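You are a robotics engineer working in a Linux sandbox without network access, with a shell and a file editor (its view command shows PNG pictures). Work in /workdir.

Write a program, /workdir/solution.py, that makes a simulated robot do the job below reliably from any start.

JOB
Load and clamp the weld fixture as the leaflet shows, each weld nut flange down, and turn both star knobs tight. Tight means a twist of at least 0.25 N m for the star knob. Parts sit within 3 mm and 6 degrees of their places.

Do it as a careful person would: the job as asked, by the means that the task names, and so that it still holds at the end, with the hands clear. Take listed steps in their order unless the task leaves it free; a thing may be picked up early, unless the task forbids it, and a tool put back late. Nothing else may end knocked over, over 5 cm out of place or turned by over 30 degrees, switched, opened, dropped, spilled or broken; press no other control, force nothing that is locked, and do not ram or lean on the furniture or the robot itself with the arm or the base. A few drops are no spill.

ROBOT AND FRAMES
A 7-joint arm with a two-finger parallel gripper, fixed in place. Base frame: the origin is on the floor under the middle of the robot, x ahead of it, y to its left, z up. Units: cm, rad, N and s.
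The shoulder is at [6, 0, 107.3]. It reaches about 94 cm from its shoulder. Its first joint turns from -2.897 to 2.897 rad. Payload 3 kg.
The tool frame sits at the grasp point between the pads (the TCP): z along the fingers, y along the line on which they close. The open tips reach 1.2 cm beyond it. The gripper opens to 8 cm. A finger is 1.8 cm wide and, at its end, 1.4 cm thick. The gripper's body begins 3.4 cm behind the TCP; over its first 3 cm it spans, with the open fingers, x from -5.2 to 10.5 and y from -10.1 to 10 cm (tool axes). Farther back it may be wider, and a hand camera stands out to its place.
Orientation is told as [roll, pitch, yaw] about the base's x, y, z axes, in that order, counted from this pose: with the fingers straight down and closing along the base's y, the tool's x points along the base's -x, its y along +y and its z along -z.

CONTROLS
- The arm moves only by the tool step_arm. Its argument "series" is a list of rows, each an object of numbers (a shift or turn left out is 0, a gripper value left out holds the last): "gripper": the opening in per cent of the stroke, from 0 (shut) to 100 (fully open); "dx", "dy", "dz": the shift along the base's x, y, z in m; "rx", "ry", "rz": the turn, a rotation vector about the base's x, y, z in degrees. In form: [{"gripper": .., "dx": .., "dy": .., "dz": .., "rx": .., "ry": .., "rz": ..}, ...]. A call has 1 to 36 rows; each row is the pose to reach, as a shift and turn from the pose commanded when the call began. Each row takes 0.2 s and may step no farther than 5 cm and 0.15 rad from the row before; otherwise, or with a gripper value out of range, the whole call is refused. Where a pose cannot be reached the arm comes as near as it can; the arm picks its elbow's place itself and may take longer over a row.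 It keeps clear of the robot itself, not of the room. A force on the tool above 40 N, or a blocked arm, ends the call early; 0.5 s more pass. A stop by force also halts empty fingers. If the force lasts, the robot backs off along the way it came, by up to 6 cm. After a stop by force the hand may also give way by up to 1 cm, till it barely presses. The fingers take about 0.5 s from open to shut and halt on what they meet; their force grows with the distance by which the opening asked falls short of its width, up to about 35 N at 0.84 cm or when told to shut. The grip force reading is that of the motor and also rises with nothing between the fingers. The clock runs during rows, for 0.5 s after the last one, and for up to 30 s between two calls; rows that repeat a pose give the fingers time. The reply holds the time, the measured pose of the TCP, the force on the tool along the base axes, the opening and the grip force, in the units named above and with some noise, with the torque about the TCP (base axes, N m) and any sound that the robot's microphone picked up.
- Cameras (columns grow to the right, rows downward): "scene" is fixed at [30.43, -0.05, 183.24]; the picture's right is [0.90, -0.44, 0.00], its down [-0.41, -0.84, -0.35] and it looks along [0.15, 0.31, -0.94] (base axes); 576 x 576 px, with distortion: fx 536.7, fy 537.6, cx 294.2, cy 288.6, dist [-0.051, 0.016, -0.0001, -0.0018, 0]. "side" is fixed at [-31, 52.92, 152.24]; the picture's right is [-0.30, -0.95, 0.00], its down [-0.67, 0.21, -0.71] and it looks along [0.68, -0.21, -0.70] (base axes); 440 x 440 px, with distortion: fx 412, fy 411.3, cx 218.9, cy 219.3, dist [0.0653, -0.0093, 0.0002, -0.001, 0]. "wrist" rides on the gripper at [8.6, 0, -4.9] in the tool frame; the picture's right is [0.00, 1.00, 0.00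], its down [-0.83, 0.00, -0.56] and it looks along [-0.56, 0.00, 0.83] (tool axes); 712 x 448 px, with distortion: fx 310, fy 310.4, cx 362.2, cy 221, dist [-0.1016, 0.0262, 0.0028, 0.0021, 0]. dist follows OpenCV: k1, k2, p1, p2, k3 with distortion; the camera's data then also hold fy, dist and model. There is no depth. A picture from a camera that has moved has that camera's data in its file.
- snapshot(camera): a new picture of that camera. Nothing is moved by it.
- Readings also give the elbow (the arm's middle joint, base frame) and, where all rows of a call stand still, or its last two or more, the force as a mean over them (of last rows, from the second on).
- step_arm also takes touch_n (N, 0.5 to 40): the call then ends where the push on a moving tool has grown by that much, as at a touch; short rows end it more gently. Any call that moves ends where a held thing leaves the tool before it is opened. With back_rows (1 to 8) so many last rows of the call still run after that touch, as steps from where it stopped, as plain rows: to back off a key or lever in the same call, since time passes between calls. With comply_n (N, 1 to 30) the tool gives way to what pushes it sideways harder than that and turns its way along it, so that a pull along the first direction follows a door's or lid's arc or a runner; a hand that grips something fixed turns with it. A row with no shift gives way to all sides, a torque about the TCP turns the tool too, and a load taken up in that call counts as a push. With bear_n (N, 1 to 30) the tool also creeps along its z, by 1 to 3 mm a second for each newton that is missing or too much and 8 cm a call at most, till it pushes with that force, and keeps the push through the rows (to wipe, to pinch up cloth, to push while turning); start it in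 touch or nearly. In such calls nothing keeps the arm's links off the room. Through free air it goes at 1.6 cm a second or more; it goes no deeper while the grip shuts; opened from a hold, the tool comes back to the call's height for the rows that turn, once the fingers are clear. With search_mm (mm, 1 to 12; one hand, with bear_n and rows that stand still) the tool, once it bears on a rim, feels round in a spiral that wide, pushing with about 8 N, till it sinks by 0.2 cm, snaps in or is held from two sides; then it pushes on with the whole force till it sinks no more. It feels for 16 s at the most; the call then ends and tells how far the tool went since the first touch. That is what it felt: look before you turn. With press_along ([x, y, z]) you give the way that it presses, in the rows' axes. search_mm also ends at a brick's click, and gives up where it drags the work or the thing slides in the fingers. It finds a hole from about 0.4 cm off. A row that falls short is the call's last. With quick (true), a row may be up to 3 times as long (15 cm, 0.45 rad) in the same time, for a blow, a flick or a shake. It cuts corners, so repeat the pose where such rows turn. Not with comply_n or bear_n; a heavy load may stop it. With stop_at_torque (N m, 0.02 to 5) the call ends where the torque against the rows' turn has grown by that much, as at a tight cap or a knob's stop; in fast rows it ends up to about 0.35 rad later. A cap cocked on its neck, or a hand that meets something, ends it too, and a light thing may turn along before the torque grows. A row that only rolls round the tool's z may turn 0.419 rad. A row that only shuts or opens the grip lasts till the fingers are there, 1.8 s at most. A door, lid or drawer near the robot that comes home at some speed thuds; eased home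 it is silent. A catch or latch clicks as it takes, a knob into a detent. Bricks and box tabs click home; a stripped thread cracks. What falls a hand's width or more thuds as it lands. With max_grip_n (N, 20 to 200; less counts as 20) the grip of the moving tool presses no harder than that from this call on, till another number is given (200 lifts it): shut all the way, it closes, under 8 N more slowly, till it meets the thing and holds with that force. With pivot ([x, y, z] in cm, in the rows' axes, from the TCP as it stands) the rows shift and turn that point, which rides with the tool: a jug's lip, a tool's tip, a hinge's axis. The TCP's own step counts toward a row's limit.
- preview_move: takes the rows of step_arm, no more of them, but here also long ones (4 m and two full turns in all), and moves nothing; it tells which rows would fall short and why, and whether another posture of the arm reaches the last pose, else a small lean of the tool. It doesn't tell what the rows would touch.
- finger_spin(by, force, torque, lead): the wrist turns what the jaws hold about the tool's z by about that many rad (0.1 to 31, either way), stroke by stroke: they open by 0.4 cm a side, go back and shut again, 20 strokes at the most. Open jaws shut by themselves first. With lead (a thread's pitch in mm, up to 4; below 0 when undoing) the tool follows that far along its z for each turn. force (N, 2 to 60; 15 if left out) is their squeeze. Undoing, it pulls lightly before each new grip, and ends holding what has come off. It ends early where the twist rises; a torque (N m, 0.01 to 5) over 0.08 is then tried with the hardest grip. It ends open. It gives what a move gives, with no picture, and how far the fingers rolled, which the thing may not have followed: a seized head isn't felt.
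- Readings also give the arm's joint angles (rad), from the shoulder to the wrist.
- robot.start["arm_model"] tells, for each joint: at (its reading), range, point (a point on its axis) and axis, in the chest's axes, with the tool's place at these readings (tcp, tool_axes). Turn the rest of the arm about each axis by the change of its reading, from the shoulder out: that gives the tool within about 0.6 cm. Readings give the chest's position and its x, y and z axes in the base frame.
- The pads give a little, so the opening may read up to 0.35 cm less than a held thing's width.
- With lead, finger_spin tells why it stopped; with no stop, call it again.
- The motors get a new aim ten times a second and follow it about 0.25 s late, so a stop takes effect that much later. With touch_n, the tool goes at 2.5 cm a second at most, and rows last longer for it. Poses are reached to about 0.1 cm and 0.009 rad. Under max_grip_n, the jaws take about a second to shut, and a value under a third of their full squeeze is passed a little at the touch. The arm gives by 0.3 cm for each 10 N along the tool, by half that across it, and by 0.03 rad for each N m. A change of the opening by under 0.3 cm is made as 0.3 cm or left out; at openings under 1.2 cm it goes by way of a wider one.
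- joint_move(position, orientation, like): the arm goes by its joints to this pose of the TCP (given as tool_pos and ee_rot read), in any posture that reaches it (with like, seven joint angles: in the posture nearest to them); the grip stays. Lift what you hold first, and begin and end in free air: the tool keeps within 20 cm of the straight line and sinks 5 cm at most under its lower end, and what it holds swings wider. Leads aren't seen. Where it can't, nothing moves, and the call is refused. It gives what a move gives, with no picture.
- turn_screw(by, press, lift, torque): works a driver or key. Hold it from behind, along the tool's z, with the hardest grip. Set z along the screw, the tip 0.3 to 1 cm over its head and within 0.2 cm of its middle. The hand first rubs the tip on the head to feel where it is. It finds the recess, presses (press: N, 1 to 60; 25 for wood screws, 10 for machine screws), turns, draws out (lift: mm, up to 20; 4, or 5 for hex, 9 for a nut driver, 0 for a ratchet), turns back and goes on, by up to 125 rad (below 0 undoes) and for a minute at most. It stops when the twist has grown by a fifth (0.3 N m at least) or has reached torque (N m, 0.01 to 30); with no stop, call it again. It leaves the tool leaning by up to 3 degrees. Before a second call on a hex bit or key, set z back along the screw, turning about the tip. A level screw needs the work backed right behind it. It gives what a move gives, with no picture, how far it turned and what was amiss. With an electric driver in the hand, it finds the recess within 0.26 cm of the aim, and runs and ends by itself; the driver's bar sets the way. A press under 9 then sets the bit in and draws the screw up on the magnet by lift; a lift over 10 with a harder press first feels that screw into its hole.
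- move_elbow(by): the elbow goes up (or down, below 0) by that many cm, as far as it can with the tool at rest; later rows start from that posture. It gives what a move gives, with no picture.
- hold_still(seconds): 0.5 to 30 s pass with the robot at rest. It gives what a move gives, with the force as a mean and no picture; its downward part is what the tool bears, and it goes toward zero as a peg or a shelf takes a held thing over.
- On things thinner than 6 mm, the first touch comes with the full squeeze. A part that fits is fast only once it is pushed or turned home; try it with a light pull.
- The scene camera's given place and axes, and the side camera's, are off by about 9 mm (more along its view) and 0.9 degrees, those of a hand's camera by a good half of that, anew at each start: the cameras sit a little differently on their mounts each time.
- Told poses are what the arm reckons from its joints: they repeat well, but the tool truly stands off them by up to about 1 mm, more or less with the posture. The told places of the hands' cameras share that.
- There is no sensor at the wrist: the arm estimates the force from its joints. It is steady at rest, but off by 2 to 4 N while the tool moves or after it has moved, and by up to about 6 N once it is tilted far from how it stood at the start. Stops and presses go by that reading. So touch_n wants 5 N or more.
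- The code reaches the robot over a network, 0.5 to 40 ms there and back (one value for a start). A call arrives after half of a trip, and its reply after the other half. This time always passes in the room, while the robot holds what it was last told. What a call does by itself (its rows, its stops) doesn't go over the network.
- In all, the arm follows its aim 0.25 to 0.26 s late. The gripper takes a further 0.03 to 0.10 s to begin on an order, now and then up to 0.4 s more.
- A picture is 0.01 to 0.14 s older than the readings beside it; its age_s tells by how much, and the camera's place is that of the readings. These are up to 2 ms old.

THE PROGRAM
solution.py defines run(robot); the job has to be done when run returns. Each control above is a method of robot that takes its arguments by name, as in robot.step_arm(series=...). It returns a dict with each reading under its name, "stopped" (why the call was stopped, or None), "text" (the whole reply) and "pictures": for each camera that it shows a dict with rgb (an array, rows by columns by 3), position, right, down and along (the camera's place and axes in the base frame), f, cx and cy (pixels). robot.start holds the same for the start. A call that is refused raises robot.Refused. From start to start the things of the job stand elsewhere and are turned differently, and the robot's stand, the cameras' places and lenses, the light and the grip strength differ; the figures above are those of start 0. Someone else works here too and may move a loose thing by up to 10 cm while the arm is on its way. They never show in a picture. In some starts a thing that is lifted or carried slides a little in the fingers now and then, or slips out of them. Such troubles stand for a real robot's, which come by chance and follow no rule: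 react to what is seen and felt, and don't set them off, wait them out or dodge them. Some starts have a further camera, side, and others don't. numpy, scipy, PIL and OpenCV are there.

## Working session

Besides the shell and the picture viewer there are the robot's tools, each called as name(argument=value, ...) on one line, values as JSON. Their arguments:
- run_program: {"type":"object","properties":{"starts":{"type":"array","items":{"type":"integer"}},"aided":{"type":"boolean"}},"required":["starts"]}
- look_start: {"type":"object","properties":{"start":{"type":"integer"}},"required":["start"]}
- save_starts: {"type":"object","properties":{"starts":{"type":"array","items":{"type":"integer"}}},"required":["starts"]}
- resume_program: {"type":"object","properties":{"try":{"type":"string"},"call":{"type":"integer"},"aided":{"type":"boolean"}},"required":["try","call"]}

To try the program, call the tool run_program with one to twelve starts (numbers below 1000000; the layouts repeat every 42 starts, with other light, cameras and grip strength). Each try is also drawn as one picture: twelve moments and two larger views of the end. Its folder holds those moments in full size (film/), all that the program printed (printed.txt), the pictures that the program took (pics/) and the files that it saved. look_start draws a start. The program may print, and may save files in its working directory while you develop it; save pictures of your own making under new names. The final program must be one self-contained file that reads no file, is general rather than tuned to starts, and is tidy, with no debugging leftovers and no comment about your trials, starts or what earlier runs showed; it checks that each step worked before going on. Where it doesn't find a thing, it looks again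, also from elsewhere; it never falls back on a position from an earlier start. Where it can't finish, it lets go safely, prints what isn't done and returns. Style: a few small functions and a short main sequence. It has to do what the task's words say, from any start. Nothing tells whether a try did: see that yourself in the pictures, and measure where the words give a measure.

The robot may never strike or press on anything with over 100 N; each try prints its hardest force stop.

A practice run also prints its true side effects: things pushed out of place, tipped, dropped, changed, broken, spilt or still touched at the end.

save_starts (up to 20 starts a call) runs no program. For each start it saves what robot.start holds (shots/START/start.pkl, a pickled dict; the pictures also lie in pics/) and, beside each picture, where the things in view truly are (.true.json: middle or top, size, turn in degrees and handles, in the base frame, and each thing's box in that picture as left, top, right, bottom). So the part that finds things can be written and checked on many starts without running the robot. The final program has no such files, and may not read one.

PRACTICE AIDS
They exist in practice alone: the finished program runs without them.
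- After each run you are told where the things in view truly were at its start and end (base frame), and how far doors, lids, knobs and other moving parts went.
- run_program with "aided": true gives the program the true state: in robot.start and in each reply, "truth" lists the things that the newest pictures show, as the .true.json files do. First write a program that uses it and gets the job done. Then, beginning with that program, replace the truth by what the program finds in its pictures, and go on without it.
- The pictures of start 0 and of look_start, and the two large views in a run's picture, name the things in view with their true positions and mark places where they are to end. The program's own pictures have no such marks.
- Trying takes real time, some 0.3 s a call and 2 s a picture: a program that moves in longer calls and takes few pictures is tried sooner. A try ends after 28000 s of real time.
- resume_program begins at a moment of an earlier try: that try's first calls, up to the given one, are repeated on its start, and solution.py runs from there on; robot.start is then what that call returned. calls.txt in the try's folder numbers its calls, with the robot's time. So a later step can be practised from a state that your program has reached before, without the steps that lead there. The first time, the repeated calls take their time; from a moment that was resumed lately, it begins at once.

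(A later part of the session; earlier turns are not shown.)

View /workdir/v/a.png

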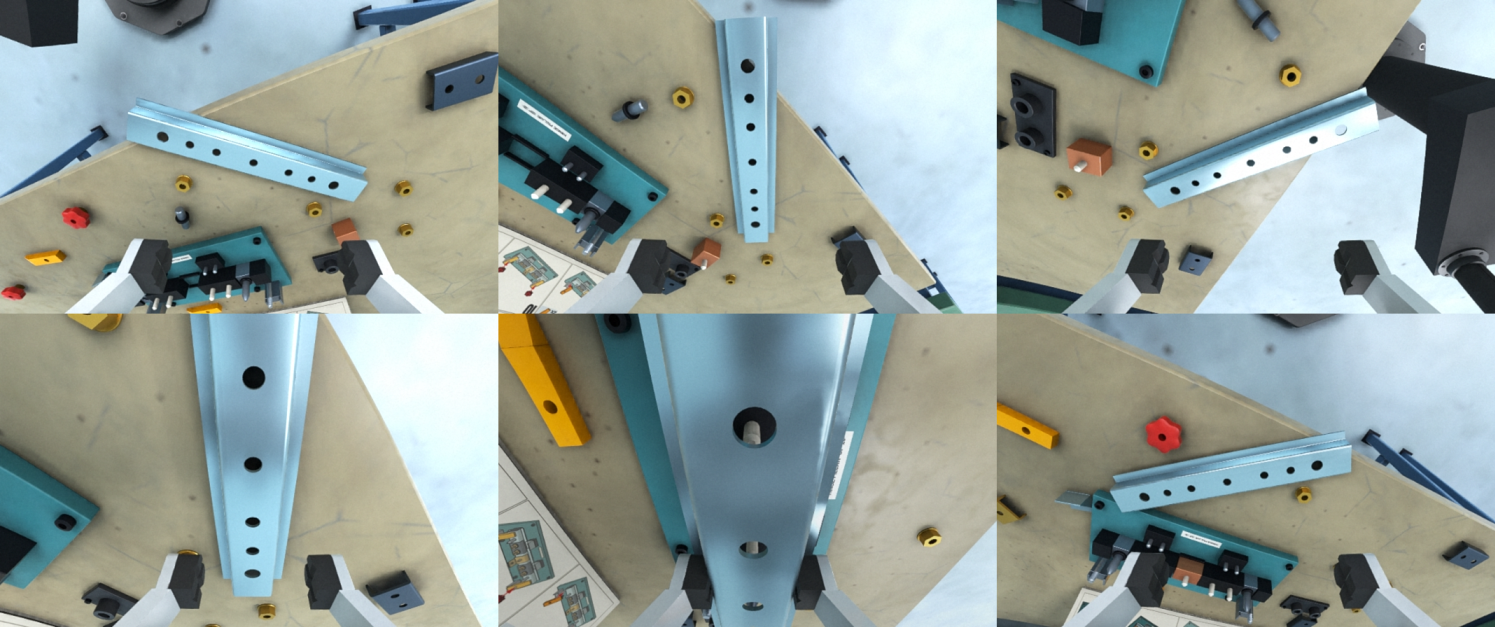

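```bash
cd /workdir && wc -l src/*.py && cat build.sh && cat src/10_geometry.py
```

```text
  239 src/10_geometry.py
  188 src/20_vision.py
  171 src/25_find.py
  116 src/30_arm.py
  229 src/35_plan.py
  408 src/40_job.py
   54 src/90_dev.py
 1405 total
#!/bin/sh
# build.sh [run-folder call [last-kind [drops]]] : dev build, optionally with the state saved at that call
cd /workdir; cat src/[1-8]*.py src/90_dev.py > solution.py; cat src/[1-8]*.py > lib.py; echo "def log(*a): pass" >> lib.py
if [ -n "$1" ] && [ "$1" != - ]; then python - "$1" "$2" >> solution.py <<'P'
import sys
print(f'''
_S = pickle.loads({open(f"runs/{sys.argv[1]}/state_{sys.argv[2]}.pkl","rb").read()!r})
_N[0] = {sys.argv[2]}
def survey(station):
    station.arm.mount = _S['mount']; station.things = [Thing(*t) for t in _S['things']]
    station.top = np.unpackbits(_S['top']).astype(bool)
''')
P
fi
[ -n "$3" ] && echo "LAST = '$3'" >> solution.py
[ -n "$4" ] && echo "DROPS.update($4)" >> solution.py
python -c "import solution"
"""Load and clamp the weld fixture as its leaflet shows.

Every thing has a small solid model (cm). Colours tell roughly where it is, and the model's
edges are then fitted to the hand camera's picture. Poses are 4x4 matrices in the base frame.
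"""
import copy
import itertools
from dataclasses import dataclass
from functools import cache, cached_property

import cv2
import numpy as np
from scipy.ndimage import gaussian_filter
from scipy.optimize import least_squares
from scipy.spatial import ConvexHull, KDTree
from scipy.spatial.transform import Rotation

inv, norm, PI = np.linalg.inv, np.linalg.norm, np.pi
SIDES, UP = (-1, 1), np.array([0, 0, 1.0])
BENCH = 74.0                        # height of the bench top
SHOULDER = np.array([6, 0, 107.3])
CHANCE = np.random.default_rng(0)


# ---------------------------------------------------------------- geometry

def pose(shift=(0, 0, 0), turn=(0, 0, 0)):
    T = np.eye(4)
    T[:3, :3], T[:3, 3] = Rotation.from_rotvec(turn).as_matrix(), shift
    return T


def spin(angle):
    return pose(turn=(0, 0, angle))


def rise(height):
    return pose((0, 0, height))


def tipping(a, b):
    """The shortest turn that takes the direction a to b."""
    axis = np.cross(a, b) + (1e-9, 0, 0)
    return pose(turn=axis / norm(axis) * np.arctan2(norm(axis), np.dot(a, b)))


def turn_of(T):
    return Rotation.from_matrix(T[:3, :3]).as_rotvec()


def apply(T, points):
    return np.asarray(points) @ T[:3, :3].T + T[:3, 3]


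def apart(A, B, points):
    """How far the points go, at the most, between two poses."""
    return norm(apply(A, points) - apply(B, points), axis=1).max()


def standing(T, points, clearance=0.0):
    """The pose, moved up or down till the lowest of the points is that far over the bench."""
    return rise(BENCH + clearance - apply(T, points)[:, 2].min()) @ T


def box(xs, ys, zs):
    return np.array(list(itertools.product(xs, ys, zs)), float)


def bar(xs, profile):
    return np.array([(x, y, z) for x in xs for y, z in profile], float)


def lathe(x, y, *profile, n=20):
    """A round body about an upright axis, from (radius, height) pairs."""
    a = np.arange(n) * 2 * PI / n
    return np.vstack([np.c_[x + r * np.cos(a), y + r * np.sin(a), np.full(n, z)] for r, z in profile])


def edge_samples(a, b, normals):
    """Rows of point, direction, the two faces' normals and length, along the edge from a to b."""
    length = norm(b - a)
    n = max(1, round(length / (0.25 if length < 10 else 0.5)))
    return [np.r_[a + (b - a) * (k + 0.5) / n, (b - a) / length, normals, length / n] for k in range(n)]


class Shape:
    """A union of convex solids, each given by its corners, with the rims of its holes."""

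    def __init__(self, solids, rims=()):
        self.solids, self.planes, edges, skin = solids, [], [], []
        for points in solids:
            hull, grain = ConvexHull(points), np.clip(np.ptp(points, axis=0).max() / 30, 0.3, 1.5)
            self.planes.append(np.unique(hull.equations.round(4), axis=0))
            for i, corners in enumerate(hull.simplices):
                a, b, c = points[corners]
                n, m = int(norm(b - a) / grain) + 2, int(norm(c - a) / grain) + 2
                skin += [a + s * (b - a) + t * (c - a)
                         for s in np.linspace(0, 1, n) for t in np.linspace(0, 1, m) if s + t < 1.001]
                for k, j in enumerate(hull.neighbors[i]):
                    normals = hull.equations[[i, j], :3]
                    if i < j and normals[0] @ normals[1] < 0.9999:
                        edges += edge_samples(*points[np.delete(corners, k)], normals.ravel())
        edges = np.array(edges)
        across = 0.02 * (edges[:, 6:9] - edges[:, 9:12])
        edges = list(edges[~(self.holds(edges[:, :3] + across) | self.holds(edges[:, :3] - across))])
        for rim in rims:
            for a, b in zip(rim, np.roll(rim, 1, axis=0)):
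                edges += edge_samples(a, b, [0, 0, 1, 0, 0, -1])
        self.edges = np.array(edges)
        self.corners = np.vstack(solids)
        self.bounds = np.array([[self.corners.min(0), self.corners.max(0)]])
        self.middle = self.bounds[0].mean(0)
        self.radius = norm(self.corners - self.middle, axis=1).max()
        skin = np.vstack([self.edges[:, :3], skin])
        self.skin = skin[np.unique(np.round(skin / 0.25), axis=0, return_index=True)[1]]

    @cached_property
    def hull(self):
        """The outward normals of the convex hull's faces, and the faces' distances from the centre of mass."""
        mass = np.average([points.mean(0) for points in self.solids], 0, [ConvexHull(p).volume for p in self.solids])
        planes = np.unique(ConvexHull(self.corners - mass).equations.round(4), axis=0)
        return planes[:, :3], -planes[:, 3]

    def settled(self, up):
        """Which of its directions is up once the shape, let go with this one up, has come to rest."""
        normals, distances = self.hull
        follows = np.argmax(normals @ normals.T / distances, axis=1)
        face = np.argmin(up @ normals.T / distances, axis=-1)
        for _ in range(8):
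            face = follows[face]
        return -normals[face]

    def holds(self, points):
        return np.any([(points @ p[:, :3].T + p[:, 3]).max(1) < -1e-3 for p in self.planes], axis=0)

    def hides(self, points, eye):
        hidden = np.zeros(len(points), bool)
        for p in self.planes:
            start = points @ p[:, :3].T + p[:, 3] + 0.02
            slope = (eye - points) @ p[:, :3].T + 1e-9
            t = -start / slope
            hidden |= np.where(slope < 0, t, 0).max(1).clip(0) < np.where(slope > 0, t, 1).min(1)
        return hidden

    def outline(self, eye):
        """The silhouette and the sharp edges, as seen from eye."""
        e = self.edges
        faces = [np.sum(e[:, k:k + 3] * (eye - e[:, :3]), axis=1) > 0 for k in (6, 9)]
        sharp = np.sum(e[:, 6:9] * e[:, 9:12], axis=1) < 0.6
        e = e[(faces[0] != faces[1]) | (faces[0] & sharp)]
        return e[~self.hides(e[:, :3], eye)]


# ---------------------------------------------------------------- the things
# The fixture's frame lies on the bench under the pocket: x along the rail, y toward the studs.

def channel(length, height):
    return ([bar((-length, length), [(-2.08, 1.15), (2.08, 1.15), (1.96, height), (-1.96, height)])]
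            + [box((-length, length), (s * 1.86, s * 2.08), (0, 1.15)) for s in SIDES])


def fixture_half(s):
    return [box((s * 2.07, s * 9.1), (-1.5, 1.5), (1.25, 3.9)),
            box((s * 9.1, s * 11.5), (-1.5, 1.5), (1.25, 3.5)),
            box((s * 11.5, s * 14.2), (-1.5, 1.5), (1.25, 3.9)),
            box((-2.03, 2.03), (s * 1.56, s * 1.9), (1.25, 1.88)),
            box((s * 3.8, s * 7.8), (-5.8, -3), (1.25, 2.4)),
            box((s * 11.4, s * 14.2), (5.8, 7.6), (1.25, 4.1)),
            lathe(s * 12.8, 4.2, (0.4, 1.25), (0.4, 6.25), (0.3, 6.45), n=12),
            *[box((s * x, s * (x + 0.3)), (5.8, 7.6), (4.1, 4.8)) for x in (11.4, 13.9)],
            *[lathe(s * x, 0, (0.41, 3.9), (0.41, 5.45), (0.2, 5.7), n=12) for x in (4.3, 7.3)],
            *[lathe(s * x, -4, (0.3, 2.4), (0.3, 3.45), (0.18, 3.65), n=12) for x in (4.9, 6.7)],
            *[lathe(s * x, y, (0.6, 1.25), (0.6, 1.85), n=12) for x, y in ((14.8, -6.4), (9.5, 7))]]


SHAPES = {
    "fixture": Shape([box((-16, 16), (-7.6, 8.4), (0, 1.25)), box((-3, 3), (-6.9, -5.62), (1.25, 1.28)),
                      *fixture_half(-1), *fixture_half(1)],
                     [lathe(s * 10.3, 0, (0.63, 3.5)) for s in SIDES]),
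    "holder": Shape([box((-30.8, -21.4), (3.25, 7.65), (0, 0.6))]
                    + [lathe(x, 5.45, (1.1, 0.6), (1.1, 2)) for x in (-28.25, -23.95)]),
    "leaflet": Shape([bar((-21, 21), [(0, 0), (0, 0.4), (15.8, 27.8), (15.8, 0)])]),
    "pin": Shape([lathe(0, 0, (0.58, 0), (0.58, 1.73)), lathe(0, 0, (0.98, 1.73), (0.98, 2.12)),
                  lathe(0, 0, (0.58, 2.12), (0.58, 4.26), (0.2, 4.98))]),
    "block": Shape([box((-1.97, 1.97), (-1.48, 1.48), (0, 2.57)),
                    lathe(0, 0, (0.4, 2.57), (0.4, 3.78), (0.2, 4.02), n=12)]),
    "pillar": Shape([bar((-14.2, 14.2), [(-1.78, 1.72), (1.78, 1.72), (1.68, 1.88), (-1.68, 1.88)])]
                    + [box((-14.2, 14.2), (s * 1.58, s * 1.78), (0, 1.72)) for s in SIDES]
                    + [box((-14.2, 14.2), (s * 1.78, s * 2.8), (0, 0.2)) for s in SIDES],
                    [lathe(x, 0, (0.63 if abs(x) > 10 else 0.46, 1.88))
                     for x in (-10.3, -7.3, -4.3, 0, 4.3, 7.3, 10.3)]),
    "doubler": Shape(channel(3, 1.35), [lathe(s * 1.5, 0, (0.44, z)) for s in SIDES for z in (1.15, 1.35)]),
    "nut": Shape([lathe(0, 0, (1.09, 0), (1.09, 0.2)), lathe(0, 0, (0.99, 0.2), (0.99, 1), n=6)],
                 [lathe(0, 0, (0.44, z)) for z in (0, 1)]),
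    "bracket": Shape(channel(1.7, 1.33) + [box((-1.39, 1.39), (1.88, 2.08), (1.33, 3.8))],
                     [lathe(0, 0, (0.44, z)) for z in (1.15, 1.33)]),
    "cleat": Shape([box((-1.8, 1.8), (-1.6, 1.75), (0, 0.22)), box((-1.8, 1.8), (-1.6, -1.38), (0.22, 2.4))]
                   + [bar((s * 1.6, s * 1.8), [(-1.38, 0.22), (0.85, 0.22), (-1.38, 2.22)]) for s in SIDES],
                   [lathe(s * 0.9, 0, (0.36, z)) for s in SIDES for z in (0, 0.22)]),
    "strap": Shape([bar((-1, 1), [(-5.38, 0), (3, 0), (3, 1.2), (-3.55, 1.2), (-5.38, 0.5)])],
                   [lathe(0, 0, (0.47, z)) for z in (0, 1.2)]),
    "knob": Shape([lathe(0, 0, (0.85, 0), (0.85, 0.98)), lathe(0, 0, (1.66, 0.98), (1.66, 1.89), (0.6, 2.1))]
                  + [apply(spin(k * PI / 3), np.vstack([lathe(s * 1.28, 0, (0.7, 0.98), (0.7, 1.91), n=12)
                                                        for s in SIDES])) for k in range(3)],
                  [lathe(0, 0, (0.42, z)) for z in (0, 2.1)]),
}


@dataclass(eq=False)
class Thing:
    kind: str
    pose: np.ndarray
    loose: bool = True

    @property
    def shape(self):
        return SHAPES[self.kind]

    @property
    def middle(self):
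        return apply(self.pose, self.shape.middle)

    @property
    def solids(self):
        return [apply(self.pose, points) for points in self.shape.solids]


def hand_boxes(opening):
    """Lower and upper corners of boxes round the fingers, gripper, camera and wrist (tool frame)."""
    y = opening / 2
    fingers = [np.sort([(-w, s * y, z0), (w, s * (y + t), z1)], axis=0)
               for s in SIDES for w, t, z0, z1 in ((0.92, 1.42, -0.4, 1.2), (1.1, 2.7, -3.4, -0.4))]
    return np.array(fingers + [[(-3.2, -10.4, -12), (3.2, 10.4, -3.4)], [(3, -2.2, -11), (10.8, 2.2, -3.4)],
                               [(-5.25, -3, -10), (-3, 3, -4.4)], [(-5.8, -5.8, -16), (5.8, 5.8, -10)],
                               [(-7.5, -7.5, -30), (7.5, 7.5, -16)]])


def hand_corners(opening):
    return hand_boxes(opening)[:, box((0, 1), (0, 1), (0, 1)).astype(int), range(3)].reshape(-1, 3)
```

```bash
cd /workdir && cat src/20_vision.py src/25_find.py
```

```text
# ---------------------------------------------------------------- pictures

LENS = np.array([[0, -0.8275, -0.5614, 8.6], [1, 0, 0, 0], [0, -0.5614, 0.8275, -4.9], [0, 0, 0, 1]])


class View:
    """A picture with its camera. mount is how the camera truly sits against its told pose."""

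    def __init__(self, picture, mount=np.eye(4), opening=None):
        self.told = np.eye(4)
        self.told[:3] = np.transpose([picture[k] for k in ("right", "down", "along", "position")])
        self.camera = self.told @ mount
        self.tool = self.told @ inv(LENS)
        self.focal = np.array([picture["f"], picture.get("fy", picture["f"])])
        self.centre = np.array([picture["cx"], picture["cy"]])
        self.dist = np.array(picture.get("dist", np.zeros(5)), float)
        self.rgb = picture["rgb"].astype(np.float32)
        self.tone = cv2.GaussianBlur(np.sqrt(self.rgb + 8), (0, 0), 0.6)
        self.free = np.pad(np.ones(np.subtract(self.rgb.shape[:2], 8), np.uint8), 4)
        for corners in [] if opening is None else hand_boxes(opening)[:4]:
            self.paint(self.free, [apply(self.tool, box(*corners.T))], 0)

    def project(self, points):
        p = apply(inv(self.camera), points)
        x, y = (p[:, :2] / p[:, 2:].clip(0.5)).clip(-1.8, 1.8).T
        k1, k2, p1, p2, k3 = self.dist
        r = x * x + y * y
        gain = 1 + r * (k1 + r * (k2 + r * k3))
        return np.c_[x * gain + 2 * p1 * x * y + p2 * (r + 2 * x * x),
                     y * gain + 2 * p2 * x * y + p1 * (r + 2 * y * y)] * self.focal + self.centre

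    def on_level(self, pixels, z):
        """Where the pixels' rays meet the level z."""
        bent = (np.reshape(pixels, (-1, 1, 2)) - self.centre) / self.focal
        rays = np.insert(cv2.undistortPoints(bent, np.eye(3), self.dist)[:, 0], 2, 1, axis=1)
        rays, eye = rays @ self.camera[:3, :3].T, self.camera[:3, 3]
        return eye + rays * (z - eye[2]) / rays[:, 2:].clip(None, -0.01)

    def paint(self, mask, solids, value=1):
        for points in solids:
            cv2.fillConvexPoly(mask, cv2.convexHull(self.project(points).round().astype(np.int32)), value)
        return mask

    def shows(self, points):
        return lookup(self.free, self.project(points)) > 0

    def edges(self, shape, T, others=()):
        """The shape's edges that the picture can show, in the base frame: points, directions, lengths."""
        eye = self.camera[:3, 3]
        e = shape.outline(apply(inv(T), eye))
        points = apply(T, e[:, :3])
        keep = self.shows(points)
        for other in others:
            back = inv(other.pose)
            keep[keep] = ~other.shape.hides(apply(back, points[keep]), apply(back, eye))
        return points[keep], e[keep, 3:6] @ T[:3, :3].T, e[keep, 12]

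    @cached_property
    def colours(self):
        """Which pixels have each of the parts' colours, judged against the bench."""
        r, g, b = np.moveaxis(np.log(cv2.GaussianBlur(self.rgb, (0, 0), 1) + 6), 2, 0)
        bench = (abs(r - g) < 0.2) & (b - g < -0.03) & (b - g > -0.4) & (g > 4) & (self.free > 0)
        red, blue, light = (c - np.median(c[bench]) if bench.any() else c for c in (r - g, b - g, g))
        return {"steel": (red > -0.48) & (red < 0.05) & ((blue - red > 0.14) | (light < -1) | (g > 5.52)),
                "brass": blue < -0.25, "copper": (red > 0.2) & (red < 0.62) & (blue > -0.42) & (blue < 0.05),
                "red": (red > 0.6) & (blue > -0.4), "bench": (abs(red) < 0.1) & (abs(blue) < 0.1) & (r < 5.54),
                "teal": (r - g < -0.4) & (b - g > -0.08) & (b - g < 0.32) & (g > 3.5)}

    @cached_property
    def edge_maps(self):
        """For eight directions, how well each pixel lies on an edge that faces that way."""
        gx, gy = (cv2.Sobel(self.tone, -1, *d, scale=1 / 8) for d in ((1, 0), (0, 1)))
        slopes = [norm(gx * np.cos(a) + gy * np.sin(a), axis=2) for a in np.arange(8, dtype=np.float32) * PI / 8]
        return [cv2.GaussianBlur((slopes[k] - slopes[k - 4]).clip(0, 0.8) * self.free, (0, 0), 1.3) for k in range(8)]

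    def edge_offsets(self, pixels, normals, blur):
        """How far along each normal the nearest clear edge lies (px), and how clear it is (0 to 1)."""
        steps = np.arange(-int(6 * blur) - 4, int(6 * blur) + 5) / 2
        at = (pixels[:, None] + steps[:, None] * normals[:, None]).astype(np.float32)
        line = cv2.remap(self.tone, at, None, cv2.INTER_CUBIC, borderMode=cv2.BORDER_REPLICATE)
        slope = norm(line[:, 2:] - line[:, :-2], axis=2)
        before, here, after, steps = slope[:, :-2], slope[:, 1:-1], slope[:, 2:], steps[2:-2]
        peaks = here * ((here > before) & (here >= after))
        best = np.arange(len(at)), np.argmax(peaks.clip(0, 2) * np.exp(-0.5 * (steps / blur) ** 2), axis=1)
        bend = (before + after - 2 * here)[best].clip(None, -1e-3)
        offsets = steps[best[1]] + ((before - after)[best] / bend / 4).clip(-0.3, 0.3)
        return offsets, (peaks[best] - 0.2).clip(0, 1)


def lookup(image, pixels):
    """The image's values at the pixels; 0 outside it."""
    u, v = np.moveaxis(np.round(pixels).astype(int), -1, 0)
    height, width = image.shape[:2]
    return image[v.clip(0, height - 1), u.clip(0, width - 1)] * ((u >= 0) & (u < width) & (v >= 0) & (v < height))


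def normals_in(view, points, directions):
    """The edges' pixels, their normals, and the pixels per cm along them."""
    pixels = view.project(points)
    along = (view.project(points + 0.01 * directions) - pixels) * 100
    scale = norm(along, axis=1) + 1e-6
    return pixels, along[:, ::-1] * [-1, 1] / scale[:, None], scale


def fit(views, shape, start, slack, others=(), axes=np.eye(4), blurs=(3, 3, 2, 1.5, 1, 1)):
    """Move a shape till its edges meet those in the pictures; gives the pose and the share of edges met.

    slack is how far it may be expected to shift (cm) and turn (rad), along the given axes.
    """
    frame = pose(apply(start, shape.middle), turn_of(axes))
    state, T, stiffness = np.zeros(6), start, 1 / np.square(slack)
    for blur in blurs:
        A, b, met, total = np.diag(stiffness), -stiffness * state, 0, 1
        for view in views:
            points, directions, lengths = view.edges(shape, T, others)
            if len(points) < 12:
                continue
            pixels, normals, scale = normals_in(view, points, directions)
            offsets, clear = view.edge_offsets(pixels, normals, blur)
            size = (lengths * scale).clip(0, 4) / 4
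            weight = size * clear / (1 + (offsets / (0.6 * blur)) ** 2) / blur ** 2
            arms = points - apply(T, shape.middle)
            moves = [*frame[:3, :3].T, *[np.cross(axis, arms) for axis in frame[:3, :3].T]]
            J = 1e3 * np.array([np.sum((view.project(points + 1e-3 * m) - pixels) * normals, axis=1) for m in moves])
            A, b = A + J * weight @ J.T, b + J * weight @ offsets
            met, total = met + np.sum(size * clear * np.exp(-0.5 * offsets ** 2)), total + size.sum()
        state = state + np.linalg.solve(A, b)
        T = frame @ pose(state[:3], state[3:]) @ inv(frame) @ start
    return T, met / total


def slide(views, shape, T, reach, others=(), heights=(0,)):
    """Shift a shape by up to reach (cm), and by one of the heights, to where its edges match best.

    Gives the match and the pose.
    """
    steps = np.linspace(-reach, reach, 2 * int(reach / 0.1) + 1)
    shifts = np.stack(np.meshgrid(steps, steps, heights), axis=-1).reshape(-1, 3)
    total = -1e-6 * norm(shifts, axis=1)
    for view in views:
        points, directions, lengths = view.edges(shape, T, others)
        if len(points) < 12:
            continue
        pixels, normals, scale = normals_in(view, points, directions)
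        bins = np.round(np.arctan2(normals[:, 1], normals[:, 0]) * 8 / PI).astype(int) % 8
        moves = shifts @ (view.project(points.mean(0) + np.eye(3)) - view.project(points.mean(0) - np.eye(3))) / 2
        r = np.ceil(abs(moves).max(0)).astype(int)
        match = np.zeros(2 * r[::-1] + 1, np.float32)
        for (u, v), k, weight in zip(pixels, bins, lengths * scale / np.sum(lengths * scale)):
            cv2.scaleAdd(cv2.getRectSubPix(view.edge_maps[k], match.shape[::-1], (u, v)), weight, match, match)
        total += lookup(match, moves + r)
    return total.max(), pose(shifts[total.argmax()]) @ T


def plate_poses(view):
    """The two ways in which the fixture could stand on the largest teal patch within reach."""
    teal = cv2.morphologyEx(view.colours["teal"].astype(np.uint8), cv2.MORPH_OPEN, np.ones((3, 3)))
    labels = cv2.connectedComponents(cv2.dilate(teal, np.ones((9, 9))))[1][teal > 0]
    if len(labels) < 100:
        return []
    points = view.on_level(np.argwhere(teal)[:, ::-1], BENCH + 1.2)[:, :2]
    near = norm(points - SHOULDER[:2], axis=1) < 85
    if near.sum() < 100:
        return []
    middle, size, angle = cv2.minAreaRect(points[labels == np.bincount(labels[near]).argmax()].astype(np.float32))
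    if not 10 < max(size) < 45:
        return []
    yaw = np.radians(angle + 90 * (size[1] > size[0]))
    return [pose((*middle, BENCH), (0, 0, yaw + k * PI)) @ pose((0, -0.4, 0)) for k in (0, 1)]


def calibrate(sightings):
    """The camera's mount and the fixture's pose that agree best with sightings: (view, pose before its camera)."""
    marks = box((-14, -7, 0, 7, 14), (-6, 0, 7), (1, 4))
    shown = [(view, marks[view.shows(apply(view.camera @ seen, marks))], seen) for view, seen in sightings]

    def unpack(x):
        return pose(x[:3], x[3:6]), pose((*x[6:8], BENCH + x[8]), (0, 0, x[9]))

    def errors(x):
        mount, fixture = unpack(x)
        off = [apply(inv(view.told @ mount) @ fixture, points) - apply(seen, points) for view, points, seen in shown]
        return np.r_[np.vstack(off).ravel() / 0.25, x[:3] / 0.4, x[3:6] / 0.012, x[8] / 0.06]

    first = sightings[0][0].told @ sightings[0][1]
    return unpack(least_squares(errors, np.r_[np.zeros(6), first[:2, 3], 0, turn_of(first)[2]], loss="soft_l1").x)


# ---------------------------------------------------------------- finding things

KINDS = {"steel": ("pillar", "doubler", "cleat", "pin"), "brass": ("strap", "bracket", "nut"),
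         "copper": ("block",), "red": ("knob",)}
COLOUR = {kind: colour for colour, kinds in KINDS.items() for kind in kinds}
PERIOD = dict(pillar=PI, doubler=PI, block=PI, nut=PI / 3, knob=PI / 3, pin=PI / 12,
              strap=2 * PI, bracket=2 * PI, cleat=2 * PI)       # turns that leave a part as it was
GRID = np.dstack(np.meshgrid(np.arange(-64, 64, 0.4), np.arange(-36, 36, 0.4), 0)).reshape(-1, 3)
GRID_SIZE = (180, 320)
FLAT = (1, 1, 0.05, 0.005, 0.005, 0.3)                          # the slack of a part that stays as it lies
ASKEW = (1, 1, 0.4, 0.2, 0.2, 0.3)                              # and of one that may lie any way


def covered(view, solids, margin):
    return cv2.dilate(view.paint(np.zeros_like(view.free), solids), np.ones((2 * margin + 1,) * 2)) > 0


def confusing(things, colour, level):
    """The things' solids that could hide a part at this level, or be taken for one of this colour."""
    return [points for thing in things for k, points in enumerate(thing.solids) if points[:, 2].max() > level
            or COLOUR.get(thing.kind, "steel") == colour and (thing.kind, k) != ("fixture", 0)]


def coloured(views, colour, points, known):
    """Which of the points, all on one level, have the colour where no known thing accounts for it."""
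    hits = seen = 0
    for view in views:
        rest = (view.free > 0) & ~covered(view, confusing(known, colour, points[:, 2].max(initial=0) - 0.1), 3)
        pixels = view.project(points)
        hits, seen = hits + lookup(view.colours[colour] & rest, pixels), seen + lookup(rest, pixels)
    return (hits > 0.65 * seen) & (hits >= min(2, len(views)))


def bench_top(views, known):
    """Which cells of the grid round the fixture lie on the bench."""
    cells = coloured(views, "bench", apply(known[0].pose, GRID), known).reshape(GRID_SIZE).astype(np.uint8)
    cells = cv2.morphologyEx(cells, cv2.MORPH_OPEN, np.ones((5, 5)))
    labels = cv2.connectedComponents(cells)[1]
    hull = cv2.convexHull(np.argwhere(labels == np.bincount(labels[cells > 0]).argmax())[:, ::-1])
    return cv2.erode(cv2.fillConvexPoly(np.zeros_like(cells), hull, 1), np.ones((7, 7))).ravel() > 0


def likeness(views, thing, others):
    """How well a thing's edges and colour match the pictures (0 to 1)."""
    scores = []
    for view in views:
        T, edges = fit([view], thing.shape, thing.pose, (0.1, 0.1, 0.05, 0.005, 0.005, 0.02), others, blurs=(2, 1, 1))
        here, colour = Thing(thing.kind, T).solids, view.colours[COLOUR[thing.kind]]
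        rest = (view.free > 0) & ~covered(view, confusing(others, COLOUR[thing.kind], thing.middle[2]), 2)
        inside = np.maximum(colour, 0.7 * ~(view.colours["bench"] | view.colours["teal"]))[covered(view, here, 0) & rest]
        outside = colour[covered(view, here, 7) & ~covered(view, here, 3) & rest]
        fill, spill = (inside.sum() + 7) / (len(inside) + 10), outside.sum() / (len(outside) + 10)
        scores.append(edges * min(fill + 0.1, 1) * (1 - spill))
    return np.mean(scores)


def unexplained(view, known):
    """A copy of the view that is blind along the known things' edges."""
    lines = np.zeros_like(view.free)
    for thing in known:
        u, v = view.project(view.edges(thing.shape, thing.pose)[0]).round().astype(int).T
        lines[v, u] = 1
    rest = copy.copy(view)
    rest.colours, rest.free = view.colours, view.free * (cv2.dilate(lines, np.ones((5, 5))) == 0)
    rest.edge_maps = [edges * rest.free for edges in view.edge_maps]
    return rest


@cache
def attitudes(kind):
    """Directions of a part that may be up: upright, then those of its other rests, then slanted ones."""
    shape, found = SHAPES[kind], [UP]
    turns = np.array([spin(a)[:3, :3] for a in np.arange(0, 2 * PI - 0.01, PERIOD[kind])])
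    slanted = [(spin(k * PI / 4) @ pose(turn=(a, 0, 0)))[:3, 2] for a in (0.45, 0.9, 1.3, 1.75, 2.2, 2.7) for k in range(8)]
    for up in [*shape.settled(-shape.hull[0]), *slanted]:
        if np.max(turns @ up @ np.transpose(found)) < 0.96:
            found.append(up)
    return found


def unsunk(T, shape):
    """The pose, raised where it would have the shape inside the bench."""
    return max(T, standing(T, shape.corners, -0.05), key=lambda T: T[2, 3])


def placings(kind, up, seed, yaw):
    """Poses of a part with one of its directions up and its middle at the seed, turned every way."""
    shape = SHAPES[kind]
    for turn in np.arange(0, PERIOD[kind] if up[2] > 0.99 else 2 * PI, PI if kind == "pillar" else PI / 8):
        for shift in (-9, 0, 9) if kind == "pillar" else (0,):
            T = pose(seed) @ spin(yaw + turn) @ pose((shift, 0, 0)) @ tipping(up, UP) @ pose(-shape.middle)
            yield unsunk(T, shape)


def leading(scored, count):
    return sorted(scored, key=lambda item: -item[0])[:count]


def identify(views, kind, seed, yaw, others, tumbled):
    """The pose in which a part of this kind explains the pictures round the seed best, with its score."""
    shape = SHAPES[kind]

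    def matches(up, seed, heights):
        for T in placings(kind, up, seed, yaw):
            floor = (standing(T, shape.corners) - T)[2, 3]
            yield slide(views, shape, T, 1.2 + shape.radius / 4, others, np.unique(np.maximum(heights, floor)))

    def fitted(start, slack, blurs=(3, 2, 1.5, 1)):
        thing = Thing(kind, unsunk(fit(views, shape, start, slack, others, blurs=blurs)[0], shape))
        return likeness(views, thing, others) + 0.015 * (slack is FLAT), thing

    def polished(best):
        for nudge in CHANCE.normal(0, (0.2, 0.2, 0.1, 0.05, 0.05, 0.12), (24, 6)):
            start = pose(best[1].middle + nudge[:3], nudge[3:]) @ pose(-best[1].middle) @ best[1].pose
            best = max(best, fitted(start, ASKEW, (1.5, 1.5, 1)), key=lambda f: f[0])
        return best

    found = [fitted(T, FLAT) for _, T in leading(matches(UP, (*seed[:2], BENCH), [0]), 5)]
    if tumbled or kind == "pin":
        starts = [start for up in attitudes(kind) for start in leading(matches(up, seed, np.arange(-9, 10) / 4), 3)]
        askew = [fitted(T, ASKEW) for _, T in leading(starts, 20)]
        found += [polished(best) for best in leading(askew, 2) if best[0] > 0.25]
    return max(found, key=lambda f: f[0])


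def thickest(cells, untried, least):
    """Which cells make up the ridge of the thickest patch."""
    mask = cv2.morphologyEx(cells.reshape(GRID_SIZE).astype(np.uint8), cv2.MORPH_CLOSE, np.ones((5, 5)))
    depth = cv2.distanceTransform(mask * untried.reshape(GRID_SIZE), cv2.DIST_L2, 5)
    labels = cv2.connectedComponents((depth > max(0.7 * depth.max(), least)).astype(np.uint8))[1].ravel()
    return (labels == labels[depth.argmax()]) & (labels > 0)


def find_parts(views, known, wanted, area, tumbled=False):
    """Look for parts of the wanted kinds in the area's cells, among what the known things don't explain."""
    found, wanted = [], list(wanted)
    for height, colour in itertools.product((0.6, 1.8, 3.2, 4.8) if tumbled else (0.6, 1.8, 3.2), KINDS):
        points, todo, untried = apply(known[0].pose @ rise(height), GRID), area.copy(), area.copy()
        for _ in range(16):
            kinds = [kind for kind in KINDS[colour] if kind in wanted]
            if not kinds:
                break
            todo[todo] = coloured(views, colour, points[todo], known + found)
            ridge = thickest(todo, untried, 1.2 if height < 3 else 0.5)
            if not ridge.any():
                break
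            seed = points[ridge].mean(0)
            untried &= ~ridge & (norm(points - seed, axis=1) > 1.2)
            along = np.linalg.svd(points[ridge] - seed, full_matrices=False)[2][0]
            around = seed + box((-2.5, 2.5), (-2.5, 2.5), (0, 2))
            near = sorted(views, key=lambda v: norm(v.camera[:3, 3] - seed) - 80 * v.shows(around).mean())[:3]
            others = [thing for thing in known + found if norm(thing.middle - seed) < thing.shape.radius + 18]
            near = [unexplained(view, others) for view in [v for v in near if v.shows([seed])[0]] or near]
            c = [identify(near, kind, seed, np.arctan2(along[1], along[0]), others, tumbled) for kind in kinds]
            score, thing = max(c, key=lambda f: f[0])
            if score > 0.45 and Space(others).gap(thing.pose, thing.shape.bounds) < 1.5:
                found.append(thing)
                wanted.remove(thing.kind)
            log('seed', colour, apply(inv(known[0].pose), seed), thing.kind, score, thing.middle, np.degrees(np.arccos(thing.pose[2, 2])))
    return found


def find_leaflet(views, fixture):
    shape = SHAPES["leaflet"]
    starts = [slide(views[:1], shape, fixture.pose @ pose((x, y, 0), (0, 0, yaw)), 3, [fixture])
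              for x in range(-20, 21, 4) for y in range(8, 29, 4) for yaw in (-0.09, 0, 0.09)]
    fits = [fit(views, shape, T, (3, 3, 0.05, 0.002, 0.002, 0.1), [fixture], blurs=(6, 3, 2, 1.5))
            for _, T in leading(starts, 8)]
    return Thing("leaflet", max(fits, key=lambda f: f[1])[0], loose=False)
```

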